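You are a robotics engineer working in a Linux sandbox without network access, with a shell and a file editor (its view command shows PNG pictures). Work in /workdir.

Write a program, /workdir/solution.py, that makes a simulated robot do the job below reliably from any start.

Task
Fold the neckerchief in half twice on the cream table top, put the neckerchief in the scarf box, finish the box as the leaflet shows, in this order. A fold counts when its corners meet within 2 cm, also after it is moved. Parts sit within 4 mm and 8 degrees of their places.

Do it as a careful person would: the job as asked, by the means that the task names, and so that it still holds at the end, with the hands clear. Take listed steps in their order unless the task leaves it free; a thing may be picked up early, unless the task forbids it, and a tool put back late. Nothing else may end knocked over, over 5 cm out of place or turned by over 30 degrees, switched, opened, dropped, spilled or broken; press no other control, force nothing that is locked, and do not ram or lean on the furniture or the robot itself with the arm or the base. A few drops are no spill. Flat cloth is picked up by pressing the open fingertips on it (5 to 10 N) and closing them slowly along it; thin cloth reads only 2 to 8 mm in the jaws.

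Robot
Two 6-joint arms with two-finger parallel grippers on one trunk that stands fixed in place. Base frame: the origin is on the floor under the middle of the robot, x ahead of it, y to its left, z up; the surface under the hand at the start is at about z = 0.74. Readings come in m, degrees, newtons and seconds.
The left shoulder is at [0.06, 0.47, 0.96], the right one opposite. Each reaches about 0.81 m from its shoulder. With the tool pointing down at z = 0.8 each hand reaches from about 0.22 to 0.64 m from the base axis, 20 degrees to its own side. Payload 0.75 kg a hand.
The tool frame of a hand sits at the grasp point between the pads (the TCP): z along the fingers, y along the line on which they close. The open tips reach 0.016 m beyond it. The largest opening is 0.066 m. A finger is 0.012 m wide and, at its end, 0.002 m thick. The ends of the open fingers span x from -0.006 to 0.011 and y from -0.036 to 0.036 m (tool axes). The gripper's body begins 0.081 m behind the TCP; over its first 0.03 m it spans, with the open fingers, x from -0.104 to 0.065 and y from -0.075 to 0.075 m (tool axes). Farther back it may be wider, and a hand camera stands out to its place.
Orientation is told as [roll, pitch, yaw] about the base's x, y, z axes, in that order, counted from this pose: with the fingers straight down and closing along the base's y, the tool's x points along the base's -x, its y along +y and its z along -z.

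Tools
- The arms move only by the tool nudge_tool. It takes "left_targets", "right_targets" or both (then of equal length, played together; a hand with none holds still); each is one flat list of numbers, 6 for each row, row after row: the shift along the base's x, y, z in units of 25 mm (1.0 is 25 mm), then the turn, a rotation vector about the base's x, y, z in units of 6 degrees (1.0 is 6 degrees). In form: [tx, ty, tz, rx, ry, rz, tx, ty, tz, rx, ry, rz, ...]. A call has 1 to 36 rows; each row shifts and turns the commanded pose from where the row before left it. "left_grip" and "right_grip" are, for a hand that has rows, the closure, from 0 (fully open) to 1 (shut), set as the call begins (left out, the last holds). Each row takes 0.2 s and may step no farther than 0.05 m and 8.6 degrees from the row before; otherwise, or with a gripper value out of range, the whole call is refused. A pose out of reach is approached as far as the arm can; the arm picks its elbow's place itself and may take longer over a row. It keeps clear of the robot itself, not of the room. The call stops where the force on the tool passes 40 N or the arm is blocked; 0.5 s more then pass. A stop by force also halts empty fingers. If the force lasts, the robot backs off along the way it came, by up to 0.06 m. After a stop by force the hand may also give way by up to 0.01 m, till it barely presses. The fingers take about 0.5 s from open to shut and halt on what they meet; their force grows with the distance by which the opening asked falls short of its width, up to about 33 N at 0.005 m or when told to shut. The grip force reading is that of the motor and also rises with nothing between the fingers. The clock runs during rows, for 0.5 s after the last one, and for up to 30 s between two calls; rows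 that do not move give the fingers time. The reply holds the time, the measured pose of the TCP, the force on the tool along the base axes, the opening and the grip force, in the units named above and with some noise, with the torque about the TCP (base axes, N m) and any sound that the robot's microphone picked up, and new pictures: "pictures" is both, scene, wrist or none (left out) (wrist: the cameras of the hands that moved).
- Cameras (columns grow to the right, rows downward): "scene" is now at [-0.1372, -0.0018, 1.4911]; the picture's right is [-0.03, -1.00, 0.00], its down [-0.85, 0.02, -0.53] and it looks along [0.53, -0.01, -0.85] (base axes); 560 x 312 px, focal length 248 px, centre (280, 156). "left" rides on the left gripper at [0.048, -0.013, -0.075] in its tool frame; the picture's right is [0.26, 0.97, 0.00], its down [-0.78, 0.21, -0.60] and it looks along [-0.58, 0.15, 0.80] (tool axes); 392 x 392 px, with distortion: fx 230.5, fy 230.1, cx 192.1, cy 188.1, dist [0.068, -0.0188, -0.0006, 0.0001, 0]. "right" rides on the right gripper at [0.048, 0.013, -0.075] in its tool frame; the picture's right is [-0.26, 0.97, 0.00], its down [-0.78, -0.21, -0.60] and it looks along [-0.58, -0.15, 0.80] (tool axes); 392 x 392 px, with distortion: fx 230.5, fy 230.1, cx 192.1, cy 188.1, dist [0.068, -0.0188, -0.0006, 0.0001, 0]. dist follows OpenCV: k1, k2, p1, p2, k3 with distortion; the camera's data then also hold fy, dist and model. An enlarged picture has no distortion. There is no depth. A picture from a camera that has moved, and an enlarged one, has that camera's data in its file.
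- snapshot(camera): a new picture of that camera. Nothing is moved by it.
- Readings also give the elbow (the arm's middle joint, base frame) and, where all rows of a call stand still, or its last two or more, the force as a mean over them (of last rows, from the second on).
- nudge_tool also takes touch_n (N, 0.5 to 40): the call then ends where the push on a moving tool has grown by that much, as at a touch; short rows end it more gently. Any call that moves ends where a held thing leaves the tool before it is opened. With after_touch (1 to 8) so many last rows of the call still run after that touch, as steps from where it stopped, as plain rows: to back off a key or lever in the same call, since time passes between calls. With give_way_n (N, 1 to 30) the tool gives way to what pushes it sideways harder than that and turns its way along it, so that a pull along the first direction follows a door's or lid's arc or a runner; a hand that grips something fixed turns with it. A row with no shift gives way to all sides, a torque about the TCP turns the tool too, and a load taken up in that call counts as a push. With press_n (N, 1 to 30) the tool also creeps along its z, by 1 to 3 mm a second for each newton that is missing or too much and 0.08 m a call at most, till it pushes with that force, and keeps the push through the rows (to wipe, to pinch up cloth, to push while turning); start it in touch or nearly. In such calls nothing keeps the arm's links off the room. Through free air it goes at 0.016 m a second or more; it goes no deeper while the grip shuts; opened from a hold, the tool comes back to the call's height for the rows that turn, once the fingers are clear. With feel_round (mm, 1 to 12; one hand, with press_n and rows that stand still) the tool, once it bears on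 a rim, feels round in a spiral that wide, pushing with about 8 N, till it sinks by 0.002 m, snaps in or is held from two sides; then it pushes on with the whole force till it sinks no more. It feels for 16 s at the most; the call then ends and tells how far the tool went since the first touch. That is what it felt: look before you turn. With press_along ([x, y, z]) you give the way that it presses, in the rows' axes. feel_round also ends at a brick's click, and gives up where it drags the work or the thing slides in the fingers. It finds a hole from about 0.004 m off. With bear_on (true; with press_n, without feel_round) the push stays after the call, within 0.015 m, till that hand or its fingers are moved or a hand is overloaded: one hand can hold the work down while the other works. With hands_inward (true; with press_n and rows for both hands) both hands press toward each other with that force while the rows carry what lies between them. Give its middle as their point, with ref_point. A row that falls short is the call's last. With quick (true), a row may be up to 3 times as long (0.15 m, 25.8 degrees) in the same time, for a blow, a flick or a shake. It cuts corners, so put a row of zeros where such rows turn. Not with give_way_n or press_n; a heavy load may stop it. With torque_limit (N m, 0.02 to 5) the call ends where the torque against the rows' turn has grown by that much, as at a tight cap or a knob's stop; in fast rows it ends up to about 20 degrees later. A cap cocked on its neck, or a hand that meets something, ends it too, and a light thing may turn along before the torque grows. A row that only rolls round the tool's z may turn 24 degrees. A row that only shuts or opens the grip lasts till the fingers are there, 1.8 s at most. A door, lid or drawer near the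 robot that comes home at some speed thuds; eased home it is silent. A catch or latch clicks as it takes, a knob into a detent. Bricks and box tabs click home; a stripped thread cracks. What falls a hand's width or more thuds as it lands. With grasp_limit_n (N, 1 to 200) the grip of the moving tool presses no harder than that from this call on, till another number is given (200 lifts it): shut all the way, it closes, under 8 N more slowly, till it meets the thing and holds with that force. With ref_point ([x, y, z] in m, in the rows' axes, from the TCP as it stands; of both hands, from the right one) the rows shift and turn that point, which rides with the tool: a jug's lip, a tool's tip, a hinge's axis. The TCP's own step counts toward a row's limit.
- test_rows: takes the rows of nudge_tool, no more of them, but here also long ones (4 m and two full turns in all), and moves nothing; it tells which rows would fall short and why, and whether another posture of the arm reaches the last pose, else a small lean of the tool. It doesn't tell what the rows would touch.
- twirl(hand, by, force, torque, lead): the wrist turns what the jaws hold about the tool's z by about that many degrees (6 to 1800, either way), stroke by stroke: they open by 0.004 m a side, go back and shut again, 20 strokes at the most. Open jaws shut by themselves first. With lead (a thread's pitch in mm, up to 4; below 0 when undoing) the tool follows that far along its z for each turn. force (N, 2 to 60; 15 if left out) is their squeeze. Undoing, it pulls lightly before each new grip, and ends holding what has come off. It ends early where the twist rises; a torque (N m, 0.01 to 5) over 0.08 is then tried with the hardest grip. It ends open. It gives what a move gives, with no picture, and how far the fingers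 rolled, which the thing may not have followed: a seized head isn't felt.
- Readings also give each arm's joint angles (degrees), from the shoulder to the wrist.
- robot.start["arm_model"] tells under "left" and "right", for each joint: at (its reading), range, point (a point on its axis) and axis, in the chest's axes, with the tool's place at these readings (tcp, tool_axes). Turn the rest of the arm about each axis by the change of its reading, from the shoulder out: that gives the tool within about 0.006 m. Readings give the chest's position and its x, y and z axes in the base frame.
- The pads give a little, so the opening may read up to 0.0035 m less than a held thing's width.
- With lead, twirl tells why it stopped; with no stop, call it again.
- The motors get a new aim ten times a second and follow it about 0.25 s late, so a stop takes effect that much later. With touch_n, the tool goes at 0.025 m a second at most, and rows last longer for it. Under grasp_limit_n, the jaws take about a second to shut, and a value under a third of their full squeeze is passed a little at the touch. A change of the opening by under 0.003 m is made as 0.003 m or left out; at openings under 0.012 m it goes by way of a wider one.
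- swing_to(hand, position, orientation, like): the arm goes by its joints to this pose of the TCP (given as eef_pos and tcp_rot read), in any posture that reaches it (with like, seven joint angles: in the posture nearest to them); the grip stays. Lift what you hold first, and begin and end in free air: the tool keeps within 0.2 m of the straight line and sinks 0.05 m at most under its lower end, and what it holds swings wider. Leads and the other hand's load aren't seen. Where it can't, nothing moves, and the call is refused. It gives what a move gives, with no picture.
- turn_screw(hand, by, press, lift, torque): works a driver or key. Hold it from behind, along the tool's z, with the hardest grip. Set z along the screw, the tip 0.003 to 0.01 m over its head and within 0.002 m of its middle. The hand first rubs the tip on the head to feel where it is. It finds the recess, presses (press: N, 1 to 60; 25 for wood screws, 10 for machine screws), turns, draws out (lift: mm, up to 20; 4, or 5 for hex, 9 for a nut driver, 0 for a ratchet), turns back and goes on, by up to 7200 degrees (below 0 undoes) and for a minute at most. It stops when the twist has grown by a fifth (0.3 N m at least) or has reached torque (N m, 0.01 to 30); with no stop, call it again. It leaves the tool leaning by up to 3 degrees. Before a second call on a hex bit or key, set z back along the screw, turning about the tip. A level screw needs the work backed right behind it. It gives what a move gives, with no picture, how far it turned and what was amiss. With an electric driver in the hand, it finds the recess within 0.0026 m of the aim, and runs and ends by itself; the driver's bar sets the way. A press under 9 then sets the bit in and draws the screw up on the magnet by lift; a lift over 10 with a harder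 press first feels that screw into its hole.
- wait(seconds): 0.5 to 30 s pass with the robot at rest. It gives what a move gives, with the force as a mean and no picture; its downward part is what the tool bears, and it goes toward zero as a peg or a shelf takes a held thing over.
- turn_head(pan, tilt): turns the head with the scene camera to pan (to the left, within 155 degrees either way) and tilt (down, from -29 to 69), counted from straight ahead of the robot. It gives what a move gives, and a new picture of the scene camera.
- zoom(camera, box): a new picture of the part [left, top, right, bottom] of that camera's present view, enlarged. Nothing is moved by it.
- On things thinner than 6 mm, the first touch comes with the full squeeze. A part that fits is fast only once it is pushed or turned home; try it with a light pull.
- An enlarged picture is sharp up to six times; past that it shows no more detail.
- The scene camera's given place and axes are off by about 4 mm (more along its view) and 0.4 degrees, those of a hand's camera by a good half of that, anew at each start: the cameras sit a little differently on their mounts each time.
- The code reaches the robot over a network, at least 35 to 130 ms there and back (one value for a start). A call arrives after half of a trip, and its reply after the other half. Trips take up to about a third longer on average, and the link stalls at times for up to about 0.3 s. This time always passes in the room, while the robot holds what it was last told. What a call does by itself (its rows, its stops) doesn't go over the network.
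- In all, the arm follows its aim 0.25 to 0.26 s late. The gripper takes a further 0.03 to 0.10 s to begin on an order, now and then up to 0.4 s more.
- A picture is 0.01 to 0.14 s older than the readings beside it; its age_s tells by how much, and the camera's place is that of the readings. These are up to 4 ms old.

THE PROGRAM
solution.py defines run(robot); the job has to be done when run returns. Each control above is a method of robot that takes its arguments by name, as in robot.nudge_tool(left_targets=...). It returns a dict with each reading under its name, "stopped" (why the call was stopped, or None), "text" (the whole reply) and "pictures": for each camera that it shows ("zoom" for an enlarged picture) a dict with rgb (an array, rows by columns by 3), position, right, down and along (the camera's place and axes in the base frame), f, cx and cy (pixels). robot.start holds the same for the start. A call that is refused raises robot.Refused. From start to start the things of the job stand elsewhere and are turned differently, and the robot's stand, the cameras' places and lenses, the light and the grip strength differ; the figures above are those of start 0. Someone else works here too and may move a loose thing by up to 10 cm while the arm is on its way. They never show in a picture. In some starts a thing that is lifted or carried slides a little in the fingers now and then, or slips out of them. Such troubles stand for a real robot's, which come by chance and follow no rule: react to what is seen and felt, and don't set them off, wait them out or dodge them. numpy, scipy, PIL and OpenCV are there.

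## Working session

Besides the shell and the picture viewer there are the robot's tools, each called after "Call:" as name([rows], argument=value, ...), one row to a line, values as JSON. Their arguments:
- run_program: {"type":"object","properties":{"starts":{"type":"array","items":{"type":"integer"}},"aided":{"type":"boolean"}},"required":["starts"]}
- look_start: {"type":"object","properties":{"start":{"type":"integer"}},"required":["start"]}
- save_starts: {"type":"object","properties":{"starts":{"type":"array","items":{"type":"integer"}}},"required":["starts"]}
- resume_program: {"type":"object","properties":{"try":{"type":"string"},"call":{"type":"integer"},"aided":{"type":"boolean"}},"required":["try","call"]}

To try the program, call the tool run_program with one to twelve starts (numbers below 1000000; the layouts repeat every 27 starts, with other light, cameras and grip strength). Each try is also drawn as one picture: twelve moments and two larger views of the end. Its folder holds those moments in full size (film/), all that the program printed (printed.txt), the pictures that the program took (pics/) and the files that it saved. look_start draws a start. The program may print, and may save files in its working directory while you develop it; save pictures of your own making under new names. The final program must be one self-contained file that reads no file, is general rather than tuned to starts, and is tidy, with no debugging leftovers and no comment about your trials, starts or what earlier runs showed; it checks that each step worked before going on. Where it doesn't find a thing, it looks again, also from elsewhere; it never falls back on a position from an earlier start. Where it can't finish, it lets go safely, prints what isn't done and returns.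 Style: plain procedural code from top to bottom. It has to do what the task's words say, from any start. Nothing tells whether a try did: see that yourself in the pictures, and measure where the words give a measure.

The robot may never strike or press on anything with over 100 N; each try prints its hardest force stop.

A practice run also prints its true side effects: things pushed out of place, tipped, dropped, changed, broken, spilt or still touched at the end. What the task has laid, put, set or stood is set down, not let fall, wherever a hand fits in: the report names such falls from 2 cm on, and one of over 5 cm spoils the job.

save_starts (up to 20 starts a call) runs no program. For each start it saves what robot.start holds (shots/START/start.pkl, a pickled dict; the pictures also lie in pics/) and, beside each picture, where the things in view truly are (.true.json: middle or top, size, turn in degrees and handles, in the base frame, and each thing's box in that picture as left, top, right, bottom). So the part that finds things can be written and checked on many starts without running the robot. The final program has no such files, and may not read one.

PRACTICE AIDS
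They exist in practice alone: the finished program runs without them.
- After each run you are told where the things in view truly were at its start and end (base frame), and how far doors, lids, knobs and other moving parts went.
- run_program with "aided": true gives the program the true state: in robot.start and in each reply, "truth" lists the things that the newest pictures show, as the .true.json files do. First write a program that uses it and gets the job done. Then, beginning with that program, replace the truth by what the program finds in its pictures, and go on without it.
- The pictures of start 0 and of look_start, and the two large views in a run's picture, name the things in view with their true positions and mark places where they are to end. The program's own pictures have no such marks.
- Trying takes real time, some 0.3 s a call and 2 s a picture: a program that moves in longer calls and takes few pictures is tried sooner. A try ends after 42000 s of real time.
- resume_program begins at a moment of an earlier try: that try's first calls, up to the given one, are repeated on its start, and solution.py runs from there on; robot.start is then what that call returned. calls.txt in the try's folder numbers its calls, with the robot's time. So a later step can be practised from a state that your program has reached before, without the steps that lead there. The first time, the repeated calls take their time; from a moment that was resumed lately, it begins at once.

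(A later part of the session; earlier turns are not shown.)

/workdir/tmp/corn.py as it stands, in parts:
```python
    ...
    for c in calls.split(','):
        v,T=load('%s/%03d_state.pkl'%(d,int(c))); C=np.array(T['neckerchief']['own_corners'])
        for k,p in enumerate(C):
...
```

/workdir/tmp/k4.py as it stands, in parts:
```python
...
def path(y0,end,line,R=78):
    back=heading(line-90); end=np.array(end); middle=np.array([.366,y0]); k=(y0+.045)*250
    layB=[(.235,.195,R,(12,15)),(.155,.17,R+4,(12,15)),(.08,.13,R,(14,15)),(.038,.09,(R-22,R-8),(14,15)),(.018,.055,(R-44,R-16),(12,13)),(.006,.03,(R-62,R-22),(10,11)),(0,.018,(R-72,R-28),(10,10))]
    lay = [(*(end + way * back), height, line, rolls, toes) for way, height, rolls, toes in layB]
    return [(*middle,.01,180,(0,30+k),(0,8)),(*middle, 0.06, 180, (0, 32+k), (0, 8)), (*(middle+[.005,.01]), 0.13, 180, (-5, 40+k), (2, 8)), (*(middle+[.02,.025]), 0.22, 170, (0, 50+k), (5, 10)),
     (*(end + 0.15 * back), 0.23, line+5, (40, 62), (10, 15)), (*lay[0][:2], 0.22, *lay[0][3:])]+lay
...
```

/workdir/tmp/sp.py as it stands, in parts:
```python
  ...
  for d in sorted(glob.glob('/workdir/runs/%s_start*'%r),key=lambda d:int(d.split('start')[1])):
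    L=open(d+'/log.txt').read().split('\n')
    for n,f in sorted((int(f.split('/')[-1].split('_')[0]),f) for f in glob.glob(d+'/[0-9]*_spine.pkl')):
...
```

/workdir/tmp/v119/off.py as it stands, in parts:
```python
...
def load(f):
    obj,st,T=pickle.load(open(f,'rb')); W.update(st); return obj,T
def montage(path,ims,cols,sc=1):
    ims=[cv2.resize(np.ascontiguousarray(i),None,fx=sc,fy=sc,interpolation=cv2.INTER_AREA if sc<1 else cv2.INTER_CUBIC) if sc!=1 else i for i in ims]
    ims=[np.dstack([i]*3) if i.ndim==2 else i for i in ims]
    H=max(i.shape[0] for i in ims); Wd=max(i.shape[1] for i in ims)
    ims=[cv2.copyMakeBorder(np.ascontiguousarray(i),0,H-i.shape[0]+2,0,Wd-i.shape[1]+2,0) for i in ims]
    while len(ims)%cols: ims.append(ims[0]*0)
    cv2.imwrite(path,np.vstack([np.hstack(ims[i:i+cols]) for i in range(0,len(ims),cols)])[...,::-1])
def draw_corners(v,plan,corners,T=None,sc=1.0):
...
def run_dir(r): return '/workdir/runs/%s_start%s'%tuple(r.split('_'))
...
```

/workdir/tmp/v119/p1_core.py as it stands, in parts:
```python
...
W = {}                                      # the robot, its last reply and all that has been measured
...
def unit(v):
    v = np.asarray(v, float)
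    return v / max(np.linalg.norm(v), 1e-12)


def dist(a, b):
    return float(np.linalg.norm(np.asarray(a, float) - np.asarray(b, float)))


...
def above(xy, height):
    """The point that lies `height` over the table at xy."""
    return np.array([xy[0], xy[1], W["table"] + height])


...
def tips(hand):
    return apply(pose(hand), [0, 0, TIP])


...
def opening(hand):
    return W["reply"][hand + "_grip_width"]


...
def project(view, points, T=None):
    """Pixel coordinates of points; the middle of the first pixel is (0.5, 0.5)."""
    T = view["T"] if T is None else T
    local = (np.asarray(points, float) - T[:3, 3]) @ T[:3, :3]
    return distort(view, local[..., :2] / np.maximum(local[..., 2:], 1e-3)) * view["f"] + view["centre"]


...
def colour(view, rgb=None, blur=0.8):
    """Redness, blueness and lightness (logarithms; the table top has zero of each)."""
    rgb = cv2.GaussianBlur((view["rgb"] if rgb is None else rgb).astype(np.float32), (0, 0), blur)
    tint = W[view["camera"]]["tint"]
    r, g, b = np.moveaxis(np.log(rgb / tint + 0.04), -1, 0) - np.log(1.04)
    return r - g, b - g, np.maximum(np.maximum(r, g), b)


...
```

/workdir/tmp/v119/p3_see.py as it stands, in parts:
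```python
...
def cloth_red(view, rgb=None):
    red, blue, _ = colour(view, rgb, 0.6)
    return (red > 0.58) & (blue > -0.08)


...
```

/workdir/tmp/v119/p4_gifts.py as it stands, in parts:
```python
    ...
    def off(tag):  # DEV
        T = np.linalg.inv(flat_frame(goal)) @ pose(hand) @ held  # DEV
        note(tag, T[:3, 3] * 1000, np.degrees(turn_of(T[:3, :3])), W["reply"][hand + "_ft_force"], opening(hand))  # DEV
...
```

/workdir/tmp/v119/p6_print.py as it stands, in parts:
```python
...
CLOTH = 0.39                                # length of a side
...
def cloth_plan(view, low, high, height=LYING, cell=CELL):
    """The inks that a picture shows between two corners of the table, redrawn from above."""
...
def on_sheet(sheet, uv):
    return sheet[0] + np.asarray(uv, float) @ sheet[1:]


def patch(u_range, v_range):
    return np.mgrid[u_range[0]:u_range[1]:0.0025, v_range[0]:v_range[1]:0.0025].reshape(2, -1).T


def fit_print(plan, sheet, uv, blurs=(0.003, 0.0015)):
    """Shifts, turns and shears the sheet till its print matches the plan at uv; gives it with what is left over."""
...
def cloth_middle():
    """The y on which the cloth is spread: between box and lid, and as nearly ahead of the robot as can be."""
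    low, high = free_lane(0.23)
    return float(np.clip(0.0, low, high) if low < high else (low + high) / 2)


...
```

```bash
cd /workdir; cat dev/p6_print.py
```

```text
# ---------------------------------------------------------------- reading the neckerchief's print

CLOTH = 0.39                                # length of a side
LYING = 0.002                               # height of the cloth's upper face on the table
CELL = 0.002


def ink_of_print(u, v):
    """The print at the distances u and v from two edges: 1 is white, 0 red and -1 blue."""
    inside = np.minimum(np.minimum(u, CLOTH - u), np.minimum(v, CLOTH - v))
    i, j = np.round((u - CLOTH / 2) / 0.03), np.round((v - CLOTH / 2) / 0.03)
    off = abs(u - CLOTH / 2 - 0.03 * i) + abs(v - CLOTH / 2 - 0.03 * j)
    dots = np.where((i + j) % 2, off < 0.008, 0.6 * (off < 0.0035)) * (inside > 0.06)
    return dots + (abs(inside - 0.0172) < 0.0033) - 1.0 * (abs(inside - 0.0455) < 0.0055)


def soft_print(blur):
    """The blurred print, one cell a millimetre."""
    if ("print", blur) not in W:
        u, v = (np.mgrid[:round(CLOTH * 1000), :round(CLOTH * 1000)] + 0.5) / 1000
        W["print", blur] = cv2.GaussianBlur(ink_of_print(u, v).astype(np.float32), (0, 0), blur * 1000)
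    return W["print", blur]


def cloth_plan(view, low, high, height=LYING, cell=CELL):
    """The inks that a picture shows between two corners of the table, redrawn from above."""
    fine, seen = plan_of(view, low, np.asarray(high) + 1e-6, height, cell / 2)
    red, blue, light = colour(view, fine, 0.5)
    if view["camera"] != "scene":           # the black fingers hide what is behind them
        seen &= cv2.dilate(((light < -1.1) & (red < 0.3) & (blue < 0.3)).astype(np.uint8), np.ones((5, 5))) == 0
    ink = np.clip((0.8 - red) / 0.6, 0, 1) * np.clip((0.28 - blue) / 0.08, -1, 1)
    rows, columns = np.array(ink.shape) // 2 * 2
    ink, red, seen = (cv2.resize(part[:rows, :columns].astype(np.float32), (columns // 2, rows // 2), interpolation=cv2.INTER_AREA)
                      for part in (ink * seen, cloth_red(view, fine) & seen, seen))
    return {"ink": ink, "red": red > 0.5, "seen": seen > 0.9, "low": np.asarray(low) + cell / 4, "cell": cell}


def plan_sample(plan, image, points):
    """The values of an image that is laid out like the plan, at these points of the table."""
    return map_coordinates(image.astype(np.float32, copy=False), np.moveaxis((points - plan["low"]) / plan["cell"], -1, 0), order=1)


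def plan_at(plan, points, blur):
    """The blurred ink at these points of the table, and how well they are seen."""
    if blur not in plan:
        plan[blur] = [cv2.GaussianBlur(plan[part].astype(np.float32), (0, 0), blur / plan["cell"]) for part in ("ink", "seen")]
    return [plan_sample(plan, part, points) for part in plan[blur]]


def print_misses(plan, sheet, uv, blur):
    """How the plan differs from the print at the cloth points uv, laid out by sheet = (corner, way of u, way of v)."""
    ink, seen = plan_at(plan, on_sheet(sheet, uv), blur)
    due = map_coordinates(soft_print(blur + 0.0003), uv.T * 1000 - 0.5, order=1, mode="nearest")
    return (ink - seen * due) / max(np.linalg.norm(seen * due), 1e-3) + (seen.mean() < 0.4) / np.sqrt(len(uv))


def on_sheet(sheet, uv):
    return sheet[0] + np.asarray(uv, float) @ sheet[1:]


def patch(u_range, v_range):
    return np.mgrid[u_range[0]:u_range[1]:0.0025, v_range[0]:v_range[1]:0.0025].reshape(2, -1).T


def fit_print(plan, sheet, uv, blurs=(0.003, 0.0015)):
    """Shifts, turns and shears the sheet till its print matches the plan at uv; gives it with what is left over."""
    middle = uv.mean(0)

    def laid(x):
        ways = np.array([heading(x[2]) * x[4], heading(x[3]) * x[5]])
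        return np.vstack([x[:2] - middle @ ways, ways])
    x = guess = np.r_[on_sheet(sheet, middle), bearing(sheet[1]), bearing(sheet[2]), 1.0, 1.0]
    for blur in blurs:
        x = least_squares(lambda x: np.r_[print_misses(plan, laid(x), uv, blur), (x - guess) * [12, 12, 0.008, 0.008, 2, 2]], x,
                          x_scale=[1e-3, 1e-3, 1.0, 1.0, 0.02, 0.02], max_nfev=12).x
    return laid(x), float((print_misses(plan, laid(x), uv, blurs[-1]) ** 2).sum())


CORNER_PATCH = patch((0.006, 0.085), (0.006, 0.085))


def find_corners(plan, limit=0.5):
    """The cloth's corners that lie flat and in sight, clearest first: (sheet, how badly the print matches)."""
    ink = cv2.GaussianBlur(plan["ink"], (0, 0), 0.002 / plan["cell"])
    reach = int(0.1 / plan["cell"])
    grid = np.stack(np.mgrid[-reach:reach + 1, -reach:reach + 1], -1) * plan["cell"]
    halves = {1: [], -1: []}
    for angle in range(0, 360, 6):
        for side, misses in halves.items():
            u, v = grid @ heading(angle), grid @ heading(angle + 90 * side)
            used = ((v > 0.005) & (v < np.minimum(u, 0.062)) & (u < 0.085)).astype(np.float32)
            due = used * map_coordinates(soft_print(0.0023), [u * 1000, v * 1000], order=1, mode="nearest")
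            misses.append(1 + (cv2.filter2D(ink * ink, -1, used) - 2 * cv2.filter2D(ink, -1, due)) / (due ** 2).sum())
    first, second = np.array(halves[1]), np.array(halves[-1])
    both = np.array([first + np.roll(second, -k, 0) + 0.02 * abs(k - 15) for k in range(12, 19)])
    best = both.min((0, 1)) / 2
    fits = []
    while best.min() < limit + 0.25 and len(fits) < 8:
        i, j = np.unravel_index(best.argmin(), best.shape)
        k, angle = np.unravel_index(both[:, :, i, j].argmin(), both.shape[:2])
        sheet = np.array([plan["low"] + plan["cell"] * np.array([i, j]), heading(6 * angle), heading(6 * (angle + 12 + k))])
        fits.append(fit_print(plan, sheet, CORNER_PATCH))
        cv2.circle(best, (int(j), int(i)), int(0.035 / plan["cell"]), 9.0, -1)
    corners = []
    for sheet, miss in sorted(fits, key=lambda fit: fit[1]):
        if miss < limit and abs(sheet[1] @ sheet[2]) < 0.42 and all(dist(sheet[0], other[0]) > 0.025 for other, _ in corners):
            corners.append((sheet, miss))
    return corners


NODES = np.linspace(0.03, CLOTH - 0.03, 7)  # the print is followed from node to node


def node_patch(node):
    return patch(*np.clip(NODES[list(node), None] + [-0.045, 0.045], [0.006, 0.08], [CLOTH - 0.08, CLOTH - 0.006]))


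def follow_print(plan, corner):
    """How the cloth lies as far as its print can be followed from a corner: a sheet for each node (i, j)."""
    sheets, waiting, tried = {}, [(0.0, (0, 0), corner)], []
    while waiting:
        waiting.sort(key=lambda entry: -entry[0])
        _, node, guess = waiting.pop()
        if node in sheets or tried.count(node) > 1:
            continue
        tried.append(node)
        sheet, miss = fit_print(plan, guess, node_patch(node), (0.004, 0.002))
        uv = NODES[list(node)]
        if miss < 0.3 and dist(on_sheet(sheet, uv), on_sheet(guess, uv)) < 0.01 and abs(sheet[1] @ sheet[2]) < 0.45:
            sheets[node] = sheet
            waiting += [(miss, (node[0] + i, node[1] + j), sheet) for i, j in ((1, 0), (0, 1), (-1, 0), (0, -1))
                        if 0 <= node[0] + i < len(NODES) and 0 <= node[1] + j < len(NODES)]
    return sheets


def flipped(sheet):
    return sheet[[0, 2, 1]]


def flat_part(plan, corners):
    """The largest part of the cloth that can be followed from one of its corners."""
    best = {}
    for corner in corners:
        if all(dist(on_sheet(sheet, NODES[list(node)]), corner[0]) > 0.06 for node, sheet in best.items()):
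            best = max(best, follow_print(plan, corner), key=len)
    return best


def by_edges(sheets):
    """The same sheets four times, told from each edge in turn; the next edge begins where this one ends."""
    edges = [sheets]
    for _ in range(3):
        edges.append({(j, len(NODES) - 1 - i): np.array([on_sheet(sheet, (CLOTH, 0)), sheet[2], -sheet[1]])
                      for (i, j), sheet in edges[-1].items()})
    return edges


def cloth_middle():
    """The y on which the cloth is spread: between box and lid, and as nearly ahead of the robot as can be."""
    low, high = free_lane(0.23)
    return float(np.clip(0.0, low, high) if low < high else (low + high) / 2)


def see_cloth():
    """The plan of the table's middle, from the head camera."""
    low, high = np.array([0.2, cloth_middle() - 0.3]), np.array([0.68, cloth_middle() + 0.3])
    view = look_at([above((x, y), 0.0) for x in (low[0] + 0.02, high[0]) for y in (low[1], high[1])], 0.0)
    plan = cloth_plan(view, low, high)
    plan["view"] = view  # DEV
    return plan


def cloth_outline(plan):
    """The outline of the largest piece of cloth in the plan, as cells and as a filled mask."""
    filled = np.zeros(plan["red"].shape, np.uint8)
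    closed = cv2.morphologyEx(plan["red"].astype(np.uint8), cv2.MORPH_CLOSE, cv2.getStructuringElement(cv2.MORPH_ELLIPSE, (11, 11)))
    outlines = cv2.findContours(closed, cv2.RETR_EXTERNAL, cv2.CHAIN_APPROX_NONE)[0]
    if not outlines or max(map(cv2.contourArea, outlines)) * plan["cell"] ** 2 < 0.002:
        raise Trouble("the neckerchief is not in sight")
    outline = max(outlines, key=cv2.contourArea)
    return outline[:, 0, ::-1], cv2.drawContours(filled, [outline], -1, 1, -1)


BORDER_PATCHES = [patch((CLOTH / 2 - 0.026, CLOTH / 2 + 0.026), (0.006, depth)) for depth in (0.036, 0.058)]


def find_borders(plan):
    """The stretches of the outline that are the cloth's own edge: (sheet with u = CLOTH / 2 there, how badly the print matches)."""
    outline = plan["low"] + cloth_outline(plan)[0] * plan["cell"]
    borders = []
    for k in range(0, len(outline), 6):
        along = unit(outline[(k + 9) % len(outline)] - outline[k - 9])
        inward = heading(bearing(along) + 90)
        sheet, miss = fit_print(plan, np.array([outline[k] - CLOTH / 2 * along, along, inward]), BORDER_PATCHES[0])
        if miss < 0.55 and abs((on_sheet(sheet, (CLOTH / 2, 0)) - outline[k]) @ inward) < 0.007:
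            borders.append((sheet, miss + 0.4 * min((print_misses(plan, sheet, BORDER_PATCHES[1], 0.002) ** 2).sum(), 0.8)))
    return borders
```

```bash
cd /workdir; cat dev/off.py | head -70; ls runs/119_start30 | head -80 | tr '\n' ' '; cat tmp/tips.py
```

```text
"""offline helper: from off import *"""
import glob,pickle,json,sys
for _p in sorted(glob.glob('/workdir/dev/p[1-7]*.py')): exec(compile(open(_p).read(),_p,'exec'))
np.set_printoptions(precision=3,suppress=True,linewidth=200)
def note(*a): print(*a)
def mark(*a): pass
def dump(*a): pass
def meet(*a): pass
def loadpic(base):
    p=json.load(open(base+'.json')); p['rgb']=cv2.imread(base+'.png')[...,::-1].copy()
    for k in('position','right','down','along'): p[k]=np.array(p[k])
    return p
def start(s):
    d=pickle.load(open(f'/workdir/shots/{s}/start.pkl','rb'))
    W.update(reply=d,table=.74,scene={'mount':np.eye(4)}); load_arms(d)
    v=view_of(d['pictures']['scene'],'scene'); learn_tint(v); W['overview']=v
    T={t['name']:t for t in json.load(open(f'/workdir/shots/{s}/pics/000_scene.true.json'))['things'] if 'centre' in t}
    return v,T
def load(f):
    obj,st,T=pickle.load(open(f,'rb')); W.update(st); return obj,T
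def montage(path,ims,cols,sc=1):
    ims=[cv2.resize(np.ascontiguousarray(i),None,fx=sc,fy=sc,interpolation=cv2.INTER_AREA if sc<1 else cv2.INTER_CUBIC) if sc!=1 else i for i in ims]
    ims=[np.dstack([i]*3) if i.ndim==2 else i for i in ims]
    H=max(i.shape[0] for i in ims); Wd=max(i.shape[1] for i in ims)
    ims=[cv2.copyMakeBorder(np.ascontiguousarray(i),0,H-i.shape[0]+2,0,Wd-i.shape[1]+2,0) for i in ims]
    while len(ims)%cols: ims.append(ims[0]*0)
    cv2.imwrite(path,np.vstack([np.hstack(ims[i:i+cols]) for i in range(0,len(ims),cols)])[...,::-1])
def draw_corners(v,plan,corners,T=None,sc=1.0):
    lo=plan['low']; hi=lo+np.array(plan['ink'].shape)*plan['cell']; c=.0015/sc
    im=plan_of(v,lo,hi,.002,c)[0][::-1,::-1].copy()
    def px(p): q=(np.asarray(p)[:2]-lo)/c; return (int(im.shape[1]-1-q[1]),int(im.shape[0]-1-q[0]))
    for sh,m in corners:
        for k in (1,2): cv2.line(im,px(sh[0]),px(sh[0]+.07*sh[k]),(0,255,0) if m<.5 else (0,160,255),1)
        cv2.putText(im,'%.2f'%m,px(sh[0]),0,.45,(0,0,0),1)
    if T and 'neckerchief' in T:
        for p in T['neckerchief']['own_corners']: cv2.circle(im,px(p),3,(0,255,255),1)
    return im
def draw_nodes(v,plan,sheets,T=None,sc=1.0):
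    im=draw_corners(v,plan,[],T,sc); lo=plan['low']; c=.0015/sc
    def px(p): q=(np.asarray(p)[:2]-lo)/c; return (int(im.shape[1]-1-q[1]),int(im.shape[0]-1-q[0]))
    for n,sh in sheets.items():
        p=on_sheet(sh,NODES[list(n)])
        for k in (1,2): cv2.line(im,px(p-.012*sh[k]),px(p+.012*sh[k]),(0,255,0),1)
    return im
def margins(grips,path,show=True):
    worst={}
    for h in HANDS:
        poses=[bar_poses(grips,*p)[h] for p in path]; q=solve_arm(h,poses[0],None,-30); out=[]
        for A,B in zip(poses,poses[1:]):
            Q=[]
            for t in np.linspace(0,1,7)[1:]:
                q=None if q is None else solve_arm(h,between(A,B,t),q,-60)
                if q is not None: Q.append(np.degrees(q))
            if q is None: out.append((-99,'X')); continue
            Q=np.array(Q); c=clearance(gripper_points(B,0),np.array([PLATE]))
            m=[Q[:,2].min()-20,Q[:,4].min()-8,126-Q[:,4].max(),175-abs(Q[:,5]).max(),175-abs(Q[:,3]).max(),c*1000,70-Q[:,1].max()]
            out.append((round(min(m)),'espRfPh'[int(np.argmin(m))]))
        if show: print(h,' '.join('%d%s'%o for o in out))
        worst[h]=min(out)
    return worst
def run_dir(r): return '/workdir/runs/%s_start%s'%tuple(r.split('_'))
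def zoom_at(d,call):
    """the zoom picture taken at (or last before) this call; W must be loaded"""
    z=[int(l.split()[0]) for l in open(d+'/calls.txt') if l.split()[-1]=='zoom']; P=sorted(glob.glob(d+'/pics/*_zoom.png'),key=lambda f:int(f.split('/')[-1].split('_')[0]))
    k=max(i for i,c in enumerate(z) if c<=call)
    return view_of(loadpic(P[k][:-4]),'scene')
141_state.pkl 141_tip.pkl 142_close_right.pkl 157_trail.pkl 161_trail.pkl 165_trail.pkl 170_trail.pkl 171_tip.pkl 172_close_left.pkl 191_trail.pkl 195_trail.pkl 206_state.pkl 206_tip.pkl 207_close_right.pkl 222_trail.pkl 226_trail.pkl 230_trail.pkl 235_trail.pkl 236_tip.pkl 237_close_left.pkl 252_trail.pkl 255_tip.pkl 256_close_left.pkl 271_trail.pkl 274_tip.pkl 275_close_right.pkl 279_trail.pkl 280_tip.pkl 281_close_right.pkl 296_trail.pkl 299_tip.pkl 300_close_right.pkl 325_laid.pkl 335_state.pkl 335_tip.pkl 336_close_right.pkl 350_trail.pkl 354_trail.pkl 358_trail.pkl 363_trail.pkl 364_tip.pkl 365_close_left.pkl 381_trail.pkl 384_tip.pkl 385_close_left.pkl 400_trail.pkl 405_trail.pkl 408_tip.pkl 409_close_right.pkl 454_laid.pkl 468_state.pkl 491_state.pkl 491_tip.pkl 492_close_right.pkl 514_state.pkl 514_tip.pkl 515_close_right.pkl 530_trail.pkl 534_trail.pkl 538_trail.pkl 543_trail.pkl 544_tip.pkl 545_close_left.pkl 560_trail.pkl 565_trail.pkl 568_tip.pkl 569_close_right.pkl 584_trail.pkl 587_tip.pkl 588_close_left.pkl 593_trail.pkl 594_tip.pkl 595_close_left.pkl 610_trail.pkl 613_tip.pkl 614_close_right.pkl 640_laid.pkl 658_state.pkl 658_x.pkl calls.txt import sys; sys.path.insert(0,'/workdir/dev')
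from off import *
ims=[]
for s in sys.argv[2:]:
    F=sorted(glob.glob('/workdir/runs/%s_start%s/*_tip.pkl'%(sys.argv[1],s)))
    for f in F[:2]:
        (v,corners,spot),T=load(f); y=cloth_middle(); plan=cloth_plan(v,np.array([.2,y-.3]),np.array([.72,y+.3])); sc=.6
        im=draw_corners(v,plan,[],T,sc); q=(spot[0]-plan['low'])/(.0015/sc); cv2.circle(im,(int(im.shape[1]-1-q[1]),int(im.shape[0]-1-q[0])),4,(0,255,0),1); cv2.putText(im,s+' '+f.split('/')[-1][:3],(3,14),0,.45,(0,0,255),1); ims.append(im)
montage('/workdir/tmp/a.png',ims,6)
```

```bash
cd /workdir; cat > tmp/tr.py <<'E'
import sys; sys.path.insert(0,'/workdir/dev')
from off import *
ims=[]
for a in sys.argv[2:]:
    r,calls=a.split(':')
    for c in calls.split(','):
        f=(glob.glob(run_dir(r)+'/%03d_tip.pkl'%int(c))+glob.glob(run_dir(r)+'/%03d_trail.pkl'%int(c))+glob.glob(run_dir(r)+'/%03d_laid.pkl'%int(c))+glob.glob(run_dir(r)+'/%03d_state.pkl'%int(c)))[0]
        o,T=load(f); spot=None
        if isinstance(o,tuple): v,_,spot=o
        else: v=o
        y=cloth_middle(); plan=cloth_plan(v,np.array([.2,y-.3]),np.array([.72,y+.3])); sc=.65
        im=draw_corners(v,plan,[],T,sc)
        if spot is not None: q=(spot[0]-plan['low'])/(.0015/sc); cv2.circle(im,(int(im.shape[1]-1-q[1]),int(im.shape[0]-1-q[0])),4,(0,255,0),2)
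        cv2.putText(im,r+' '+c,(3,14),0,.45,(0,0,255),1); ims.append(im)
montage('/workdir/tmp/a.png',ims,int(sys.argv[1]))
E
python3 tmp/tr.py 6 119_30:141,157,161,165,171,191 119_30:206,222,226,230,236,252 119_30:335,350,354,358,364,381 119_30:514,530,534,538,544,560; ls runs/119_start3[247] runs/119_start27| grep -E "tip|trail|:" | tr '\n' ' ' | sed 's/.pkl//g; s/_trail/~/g'
```

```text
runs/119_start27: 145_tip 161~ 165~ 166_tip 182~ 185_tip 212~ 213_tip 229~ 232_tip 394_tip 409~ 410_tip 430~ 431_tip 450~ 451_tip 467~ 472~ 479~ 480_tip 500~ 501_tip 522~ 523_tip 552_tip 612_tip 635~ 639~ 643~ 648~ 649_tip 665~ 668_tip runs/119_start32: 106_tip 114_tip 122_tip 139~ 143~ 147~ 152~ 153_tip 174~ 178~ 213_tip 229~ 233~ 237~ 242~ 243_tip 259~ 262_tip 268~ 272~ 283_tip 306_tip 323~ 357_tip 365_tip 382~ 386~ 390~ 391_tip 408~ 411_tip 526_tip 541~ 542_tip 565~ 570~ 577~ 578_tip 601~ 604_tip runs/119_start34: 137_tip 153~ 157~ 161~ 166~ 167_tip 188~ 189_tip 205~ 208_tip 353_tip 368~ 369_tip 385~ 388_tip 487_tip 502~ 503_tip 519~ 522_tip 643_tip 658~ 659_tip 675~ 678_tip runs/119_start37: 152_tip 168~ 169_tip 186~ 189_tip 257_tip 272~ 273_tip 290~ 293_tip 313~ 314_tip 330~ 333_tip 367_tip 382~ 386~ 390~ 394~ 395_tip 411~ 414_tip 430~ 433_tip 438~ 439_tip 452_tip 484_tip 500~ 504~ 508~ 513~ 514_tip 541~ 545~ 546_tip 562~ 565_tip 
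```

View /workdir/tmp/a.png

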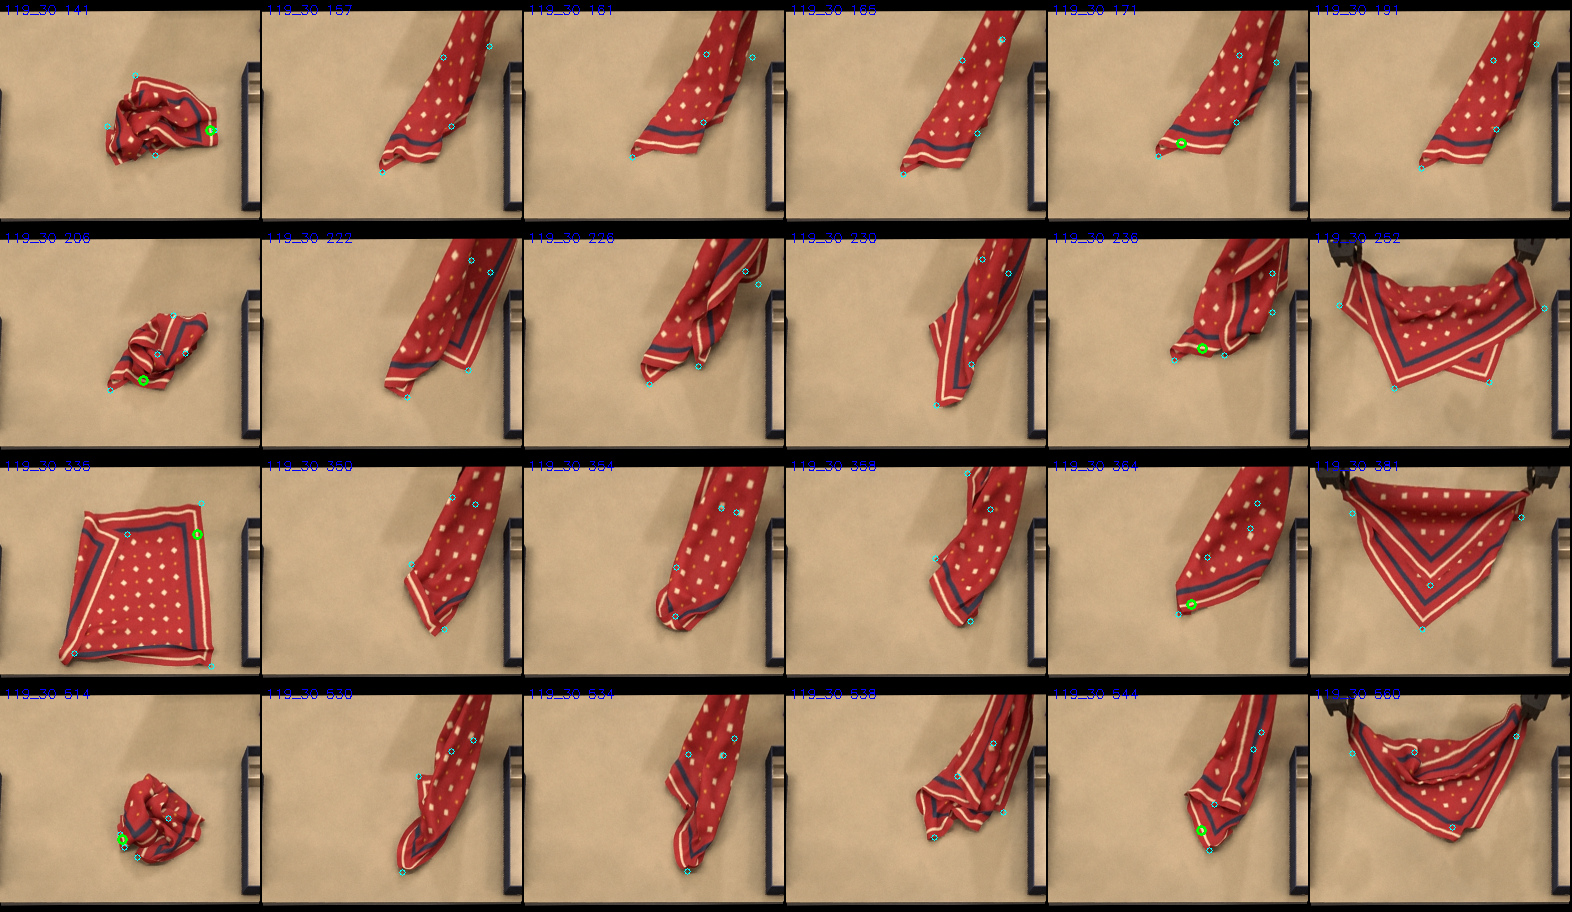

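```bash
cd /workdir; cat tmp/lo.py; ls runs/119_start29/*low* ; python3 - <<'E'
import sys; sys.path.insert(0,'/workdir/dev')
from off import *
ims=[]
for f in sorted(glob.glob('/workdir/runs/119_start29/*low*'))[-1:]+sorted(glob.glob('/workdir/runs/119_start45/*low*'))[:1]+sorted(glob.glob('/workdir/runs/119_start35/*low*'))[:2]:
    (v,c,a,i),T=load(f); im=v['rgb'].copy()
    for s in (-.01,.025,.2):
        p=project(v,np.array([above(c+s*unit(a),-.01),above(c+s*unit(a),.05)])).astype(int); cv2.line(im,tuple(p[0]),tuple(p[1]),(0,255,0),1)
    ims.append(im)
for f in ['119_start37/257_state.pkl','119_start29/560_state.pkl','118_start42/226_state.pkl','119_start33/713_state.pkl']:
    v,T=load('/workdir/runs/'+f); y=cloth_middle(); plan=cloth_plan(v,np.array([.2,y-.3]),np.array([.55,y+.3])); ims.append(draw_corners(v,plan,[],T,.98))
montage('/workdir/tmp/a.png',ims,4)
E
```

```text
import sys; sys.path.insert(0,'/workdir/dev')
from off import *
# lo.py RUN hand : low wrist views round the corner
ims=[]
for d in sorted(glob.glob('/workdir/runs/%s_start*'%sys.argv[1]),key=lambda d:int(d.split('start')[1])):
    for f in sorted(glob.glob(d+'/[0-9]*_low.pkl'),key=lambda f:int(f.split('/')[-1].split('_')[0])):
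        (v,c,u,w),T=load(f)
        if v['camera']!=sys.argv[2]: continue
        p=project(v,above(c,.005)); k=3; im=cv2.resize(cv2.getRectSubPix(v['rgb'],(84,60),tuple(p-.5)),None,fx=k,fy=k,interpolation=cv2.INTER_CUBIC)
        C=np.array(T['neckerchief']['own_corners']); C=C[np.linalg.norm(C[:,:2]-c,axis=1)<.08]
        for q in project(v,C): cv2.circle(im,tuple(((q-p+[42,30])*k).astype(int)),1,(0,255,255),-1)
        cv2.putText(im,'%s %s %.0f'%(d.split('start')[1],f.split('/')[-1][:4],1000*max(dist(a,b) for a in C for b in C)),(2,12),0,.45,(0,0,0),1); ims.append(im)
montage('/workdir/tmp/a.png',ims,5)
runs/119_start29/363_low.pkl
runs/119_start29/367_low.pkl
runs/119_start29/434_low.pkl
runs/119_start29/558_low.pklTraceback (most recent call last):
  File "<stdin>", line 10, in <module>
  File "/workdir/dev/off.py", line 20, in load
    obj,st,T=pickle.load(open(f,'rb')); W.update(st); return obj,T
                         ~~~~^^^^^^^^
FileNotFoundError: [Errno 2] No such file or directory: '/workdir/runs/119_start29/560_state.pkl'
```

View /workdir/tmp/a.png

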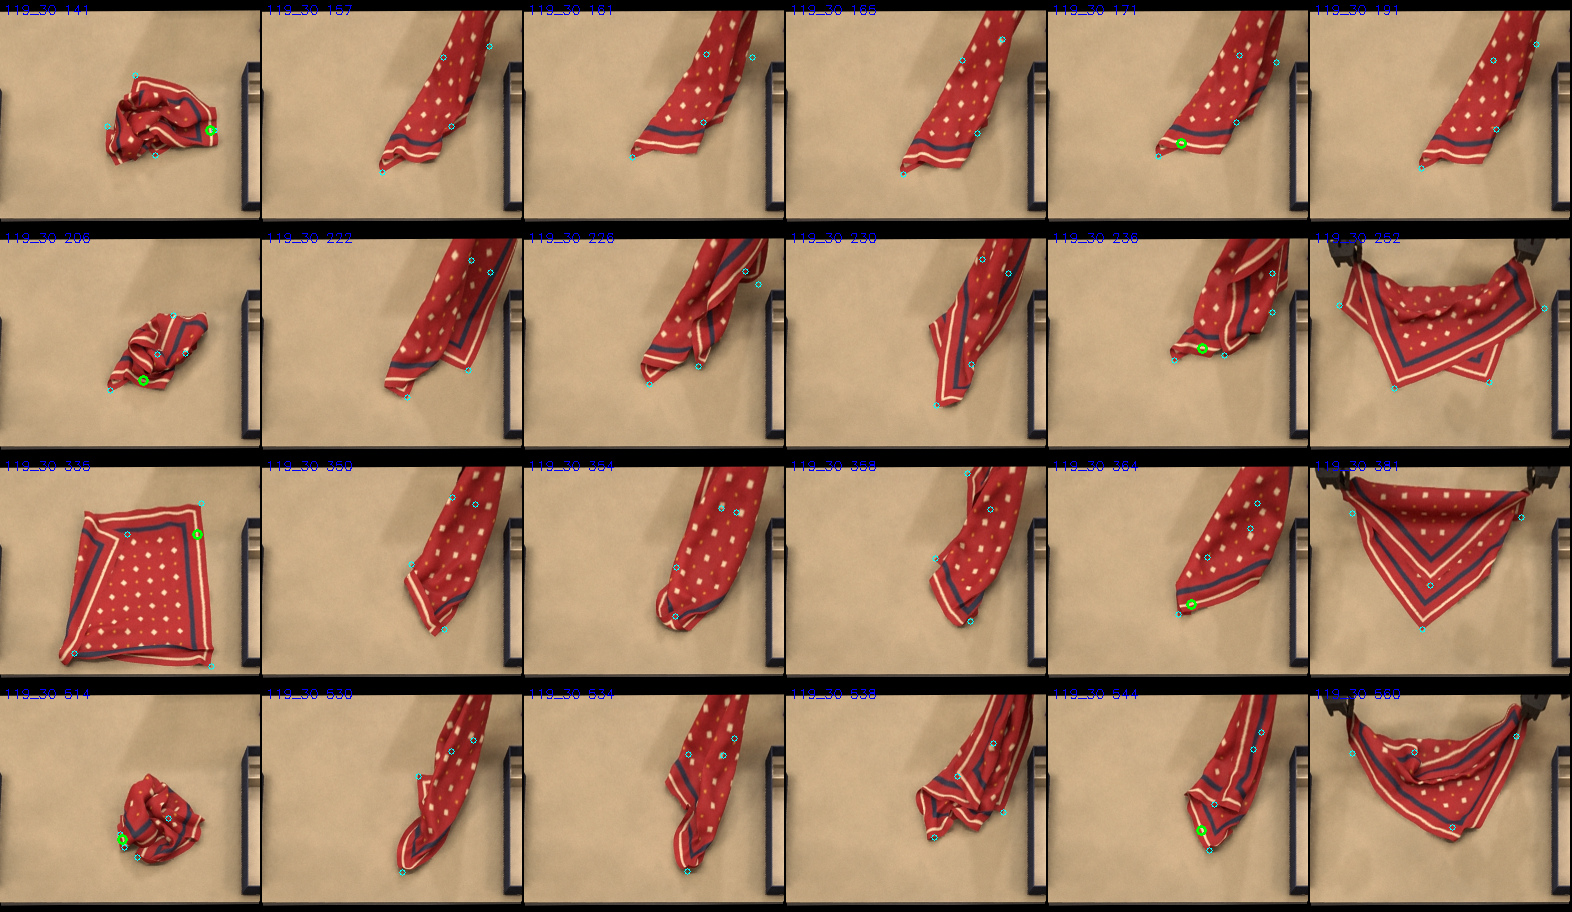

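```bash
cd /workdir; cat >> dev/off.py <<'E'
def near(r,call,kind):
    F=[f for f in glob.glob(run_dir(r)+'/[0-9]*_%s.pkl'%kind) if int(f.split('/')[-1].split('_')[0])<=int(call)]
    return max(F,key=lambda f:int(f.split('/')[-1].split('_')[0]))
E
python3 - <<'E'
import sys; sys.path.insert(0,'/workdir/dev')
from off import *
ims=[]
for f in sorted(glob.glob('/workdir/runs/119_start29/*low*'))[-1:]+sorted(glob.glob('/workdir/runs/119_start45/*low*'))[:1]+sorted(glob.glob('/workdir/runs/119_start35/*low*'))[:2]:
    (v,c,a,i),T=load(f); im=v['rgb'].copy()
    for s in (-.01,.025,.2):
        p=project(v,np.array([above(c+s*unit(a),-.01),above(c+s*unit(a),.05)])).astype(int); cv2.line(im,tuple(p[0]),tuple(p[1]),(0,255,0),1)
    ims.append(im)
for f in [('119_37',257),('119_29',560),('118_42',226),('119_33',713)]:
    v,T=load(near(*f,'state')); y=cloth_middle(); plan=cloth_plan(v,np.array([.2,y-.3]),np.array([.55,y+.3])); ims.append(draw_corners(v,plan,[],T,.98))
montage('/workdir/tmp/a.png',ims,4)
E
```

```text
(no output)
```

View /workdir/tmp/a.png

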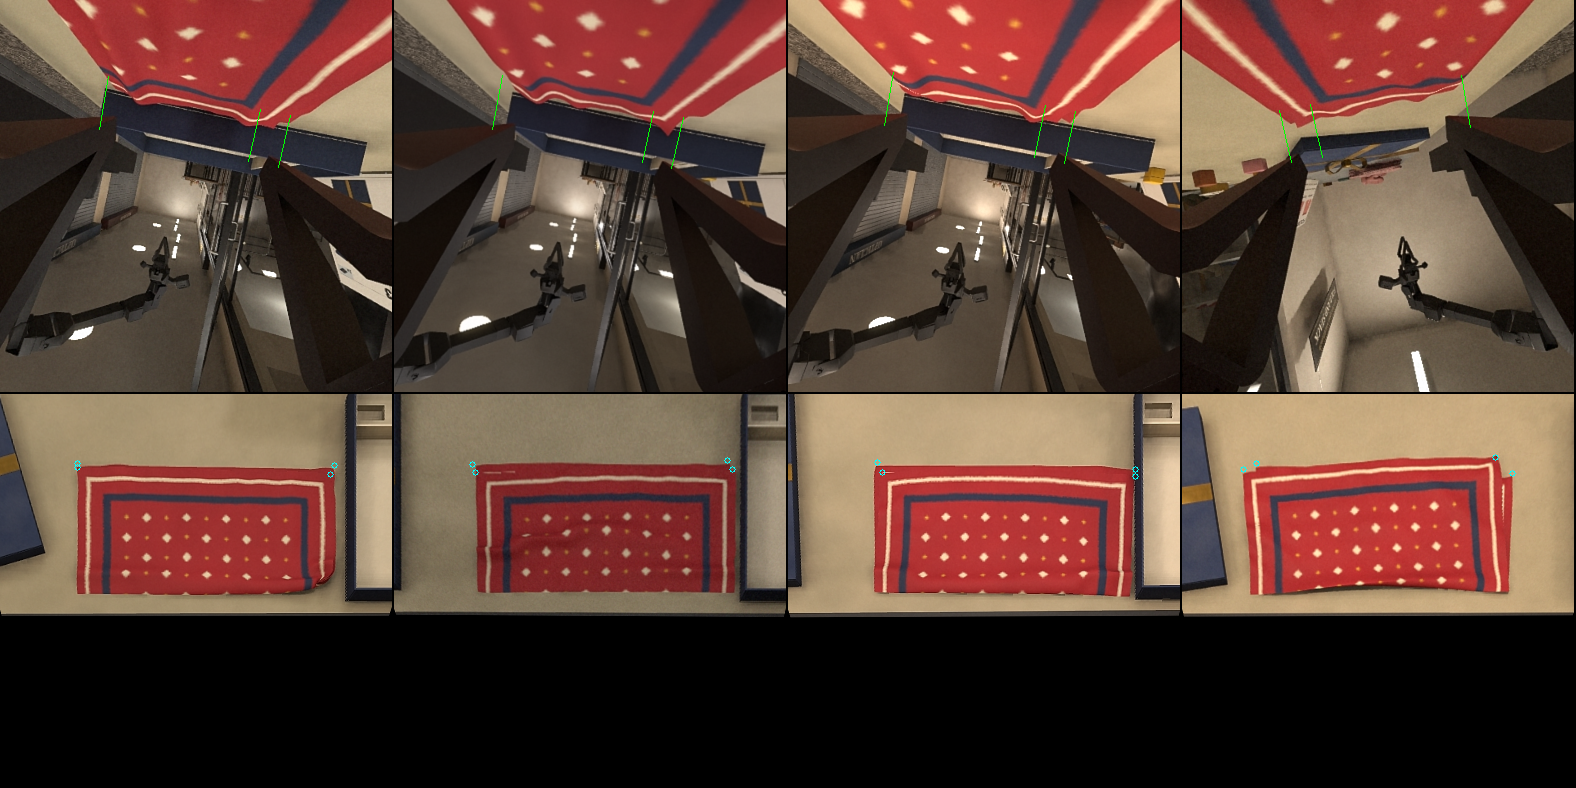

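```bash
cd /workdir; grep -n -A6 "^def cloth_red" dev/*.py; cat > tmp/lc.py <<'E'
import sys; sys.path.insert(0,'/workdir/dev')
from off import *
import off; off.note=lambda *a:None
def cs(l): return np.array([float(x) for x in l.split('[')[1].split(']')[0].split()])
for r in sys.argv[1:]:
  for d in sorted(glob.glob('/workdir/runs/%s_start*'%r),key=lambda d:int(d.split('start')[1])):
    L=open(d+'/log.txt').read().split('\n')
    for f in sorted(glob.glob(d+'/mark_*_heldB.pkl')):
        n=int(f.split('_')[-2]); name=r+'_'+d.split('start')[1]
        (v,hv,xy),T=load(near(name,n,'close_left')); R=tips('right')[:2]
        out=unit(R-xy); plan=cloth_plan(v,xy-.12,xy+.12); u=np.array([-out[1],out[0]])
        uv=patch((CLOTH/2-.075,CLOTH/2+.075),(.122,.178)); res=[]
        for k in(-.012,0,.012):
            sh=np.array([xy+k*u-CLOTH/2*u+(CLOTH/2-.012)*out,u,-out]); fit,m=fit_print(plan,sh,uv,(.005,.002)); res.append((m,on_sheet(fit,(CLOTH/2,.18))))
        m,P=min(res,key=lambda x:x[0]); spread=max(dist(P,q) for _,q in res)
        W.update(pickle.load(open(f,'rb'))[0]); Lt=tips('left')[:2]
        c=[cs(l).reshape(4,3) for l in L if ' laidB [' in l and int(l.split()[1][1:])>n][:1]
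        o=np.array(T['neckerchief']['own_corners'])
        if not c: continue
        c=c[0]*1000; lf=np.argsort(-o[:,1]); s=c[lf[:2]].mean(0)-c[lf[2:]].mean(0)
        print(name,n,'miss %.2f spread %2.0f'%(m,spread*1000),'aim off %5.1f %5.1f'%((xy-P)@out*1000,(xy-P)@u*1000),'held off %5.1f %5.1f'%((Lt-P)@out*1000,(Lt-P)@u*1000),'halves %4.0f %4.0f'%tuple(s[:2]),'R%.0f L%.0f'%(opening('right')*1e4,opening('left')*1e4))
E
python3 tmp/lc.py 117 118 119; python3 - <<'E'
import sys; sys.path.insert(0,'/workdir/dev')
from off import *
for f in sorted(glob.glob('/workdir/runs/119_start*/*low*'))[::3]:
    (v,c,a,i),T=load(f); r,b,l=colour(v); m=cloth_red(v); top=m.copy(); top[140:]=0; bot=m.copy(); bot[:150]=0
    print(f[-22:],v['camera'],'cloth',np.percentile(r[top],[2,50]),np.percentile(l[top],[1,50]),'other',bot.sum(),np.percentile(r[bot],[50,99]) if bot.any() else '',np.percentile(l[bot],[50,99]) if bot.any() else '')
E
```

```text
dev/p3_see.py:119:def cloth_red(view, rgb=None):
dev/p3_see.py-120-    red, blue, _ = colour(view, rgb, 0.6)
dev/p3_see.py-121-    return (red > 0.58) & (blue > -0.08)
dev/p3_see.py-122-
dev/p3_see.py-123-
dev/p3_see.py-124-def support(view, pixels):
dev/p3_see.py-125-    """The height of what a gift seen at these pixels stands on (the lid, the box's insert or floor, the table), and its xy."""
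117_0 285 miss 0.16 spread  9 aim off -14.8   2.8 held off   0.3  -6.4 halves    4    8 R20 L50
117_3 323 miss 0.50 spread  1 aim off -12.2  -3.7 held off   4.6  -5.1 halves   18   13 R17 L45
117_4 470 miss 0.09 spread 16 aim off -20.3   0.3 held off  -2.3  -4.6 halves   -2    4 R19 L28
117_6 363 miss 0.12 spread 18 aim off -22.6  -4.2 held off -21.3  -3.6 halves   -8   16 R18 L5
117_6 497 miss 0.17 spread  0 aim off -15.6  -1.0 held off   2.2  -6.5 halves   -8   16 R14 L38
117_8 366 miss 0.22 spread  6 aim off -14.2   2.7 held off   1.9  -5.8 halves    0   -7 R21 L33
117_10 328 miss 0.08 spread  0 aim off  -7.5   3.9 held off   1.5  -4.2 halves   -6    0 R20 L24
117_13 352 miss 0.44 spread  0 aim off  -7.2  -2.2 held off  -2.8  -4.2 halves   -6   -2 R23 L30
117_18 588 miss 0.69 spread 18 aim off -12.9  -3.5 held off   2.3  -0.7 halves   31   14 R20 L20
117_20 513 miss 0.25 spread  0 aim off -13.1  -2.9 held off   4.2  -8.2 halves   -4    4 R21 L51
117_22 442 miss 0.36 spread  0 aim off  -6.3  -1.6 held off   1.5  -3.6 halves   -2   -3 R25 L28
118_28 486 miss 0.34 spread  0 aim off  -2.9   1.3 held off  -2.0  -1.7 halves    4  -10 R22 L34
118_36 646 miss 0.32 spread  1 aim off  -9.3   2.7 held off  -7.8  -2.0 halves  -14  -12 R18 L47
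118_38 285 miss 0.53 spread  0 aim off   1.1  -0.0 held off   1.9  -4.0 halves   -8   -3 R24 L24
118_39 332 miss 0.24 spread  5 aim off   5.2  -3.9 held off   5.7  -9.0 halves   -4   -0 R24 L26
118_39 543 miss 0.18 spread 15 aim off   3.5   4.1 held off   7.3  -0.4 halves    7    6 R22 L22
118_41 371 miss 0.32 spread  1 aim off  -7.0  -2.8 held off  -3.5  -7.8 halves   -9   11 R16 L21
118_43 297 miss 0.21 spread  0 aim off  -7.2   2.2 held off  -5.2  -1.0 halves   -7    2 R20 L34
118_43 568 miss 0.23 spread  0 aim off  -2.1  -0.3 held off   1.8  -5.7 halves   -0    7 R20 L20
118_44 332 miss 0.17 spread  0 aim off  -6.7   1.9 held off  -3.6  -2.7 halves   -8    2 R17 L35
118_46 389 miss 0.28 spread  0 aim off  -3.3  -0.8 held off   0.2  -5.3 halves   -2    6 R19 L22
118_51 249 miss 0.16 spread  0 aim off  -1.4   3.9 held off   0.7  -1.8 halves    2   18 R16 L22
118_51 528 miss 0.18 spread  0 aim off   1.1   2.3 held off   1.0  -1.7 halves    2    2 R22 L67
118_52 427 miss 0.40 spread  1 aim off   1.3  -3.4 held off   2.4  -8.0 halves   -4   -6 R22 L34
118_53 306 miss 0.11 spread  0 aim off  -4.0   3.1 held off  -1.6  -3.2 halves  -16   -8 R17 L26
119_27 363 miss 0.34 spread  0 aim off  -4.3  -2.3 held off  -2.6  -5.5 halves  -41  -46 R15 L22
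119_29 406 miss 0.16 spread 23 aim off -16.6   4.0 held off  -5.1   4.0 halves  -13   26 R15 L34
119_31 280 miss 0.36 spread  0 aim off  -8.3  -4.4 held off  -2.1  -4.9 halves   -2   -9 R20 L34
119_33 460 miss 0.62 spread  0 aim off  -2.9  -3.2 held off  -3.7  -5.8 halves    2    4 R26 L19
119_34 322 miss 0.29 spread  0 aim off  -7.6   3.0 held off  -5.9   1.9 halves   13   12 R22 L16
119_35 671 miss 0.32 spread  0 aim off  -8.5   0.3 held off  -6.3  -3.4 halves    1    4 R21 L36
119_45 455 miss 0.09 spread 19 aim off -14.3   0.7 held off  -3.7  -3.2 halves   -1    3 R22 L51
119_48 524 miss 0.34 spread  1 aim off -10.8  -1.1 held off  -3.7  -2.5 halves    4   -8 R26 L106
119_50 291 miss 0.09 spread  0 aim off -12.7   3.5 held off  -0.5  -1.1 halves    0    6 R25 L17
19_start27/314_low.pkl left cloth [0.625 0.98 ] [-0.436 -0.118] other 0  
19_start29/363_low.pkl left cloth [0.634 0.99 ] [-0.508 -0.206] other 1 [0.567 0.567] [-1.344 -1.344]
19_start29/558_low.pkl left cloth [0.633 0.99 ] [-0.465 -0.106] other 4 [0.568 0.592] [-1.087 -1.055]
19_start31/306_low.pkl right cloth [0.623 0.942] [-0.332 -0.069] other 0  
19_start33/489_low.pkl right cloth [0.64  1.018] [-0.753 -0.08 ] other 1 [0.501 0.501] [-0.656 -0.656]
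19_start34/351_low.pkl right cloth [0.618 0.977] [-0.343 -0.061] other 0  
19_start35/698_low.pkl right cloth [0.632 0.976] [-0.504 -0.114] other 0  
19_start45/268_low.pkl left cloth [0.626 0.983] [-0.459 -0.139] other 0  
19_start45/481_low.pkl right cloth [0.629 0.956] [-0.654 -0.24 ] other 0  
19_start48/553_low.pkl right cloth [0.628 0.937] [-0.358 -0.062] other 0  
19_start50/317_low.pkl right cloth [0.627 0.96 ] [-0.393 -0.086] other 0  
```

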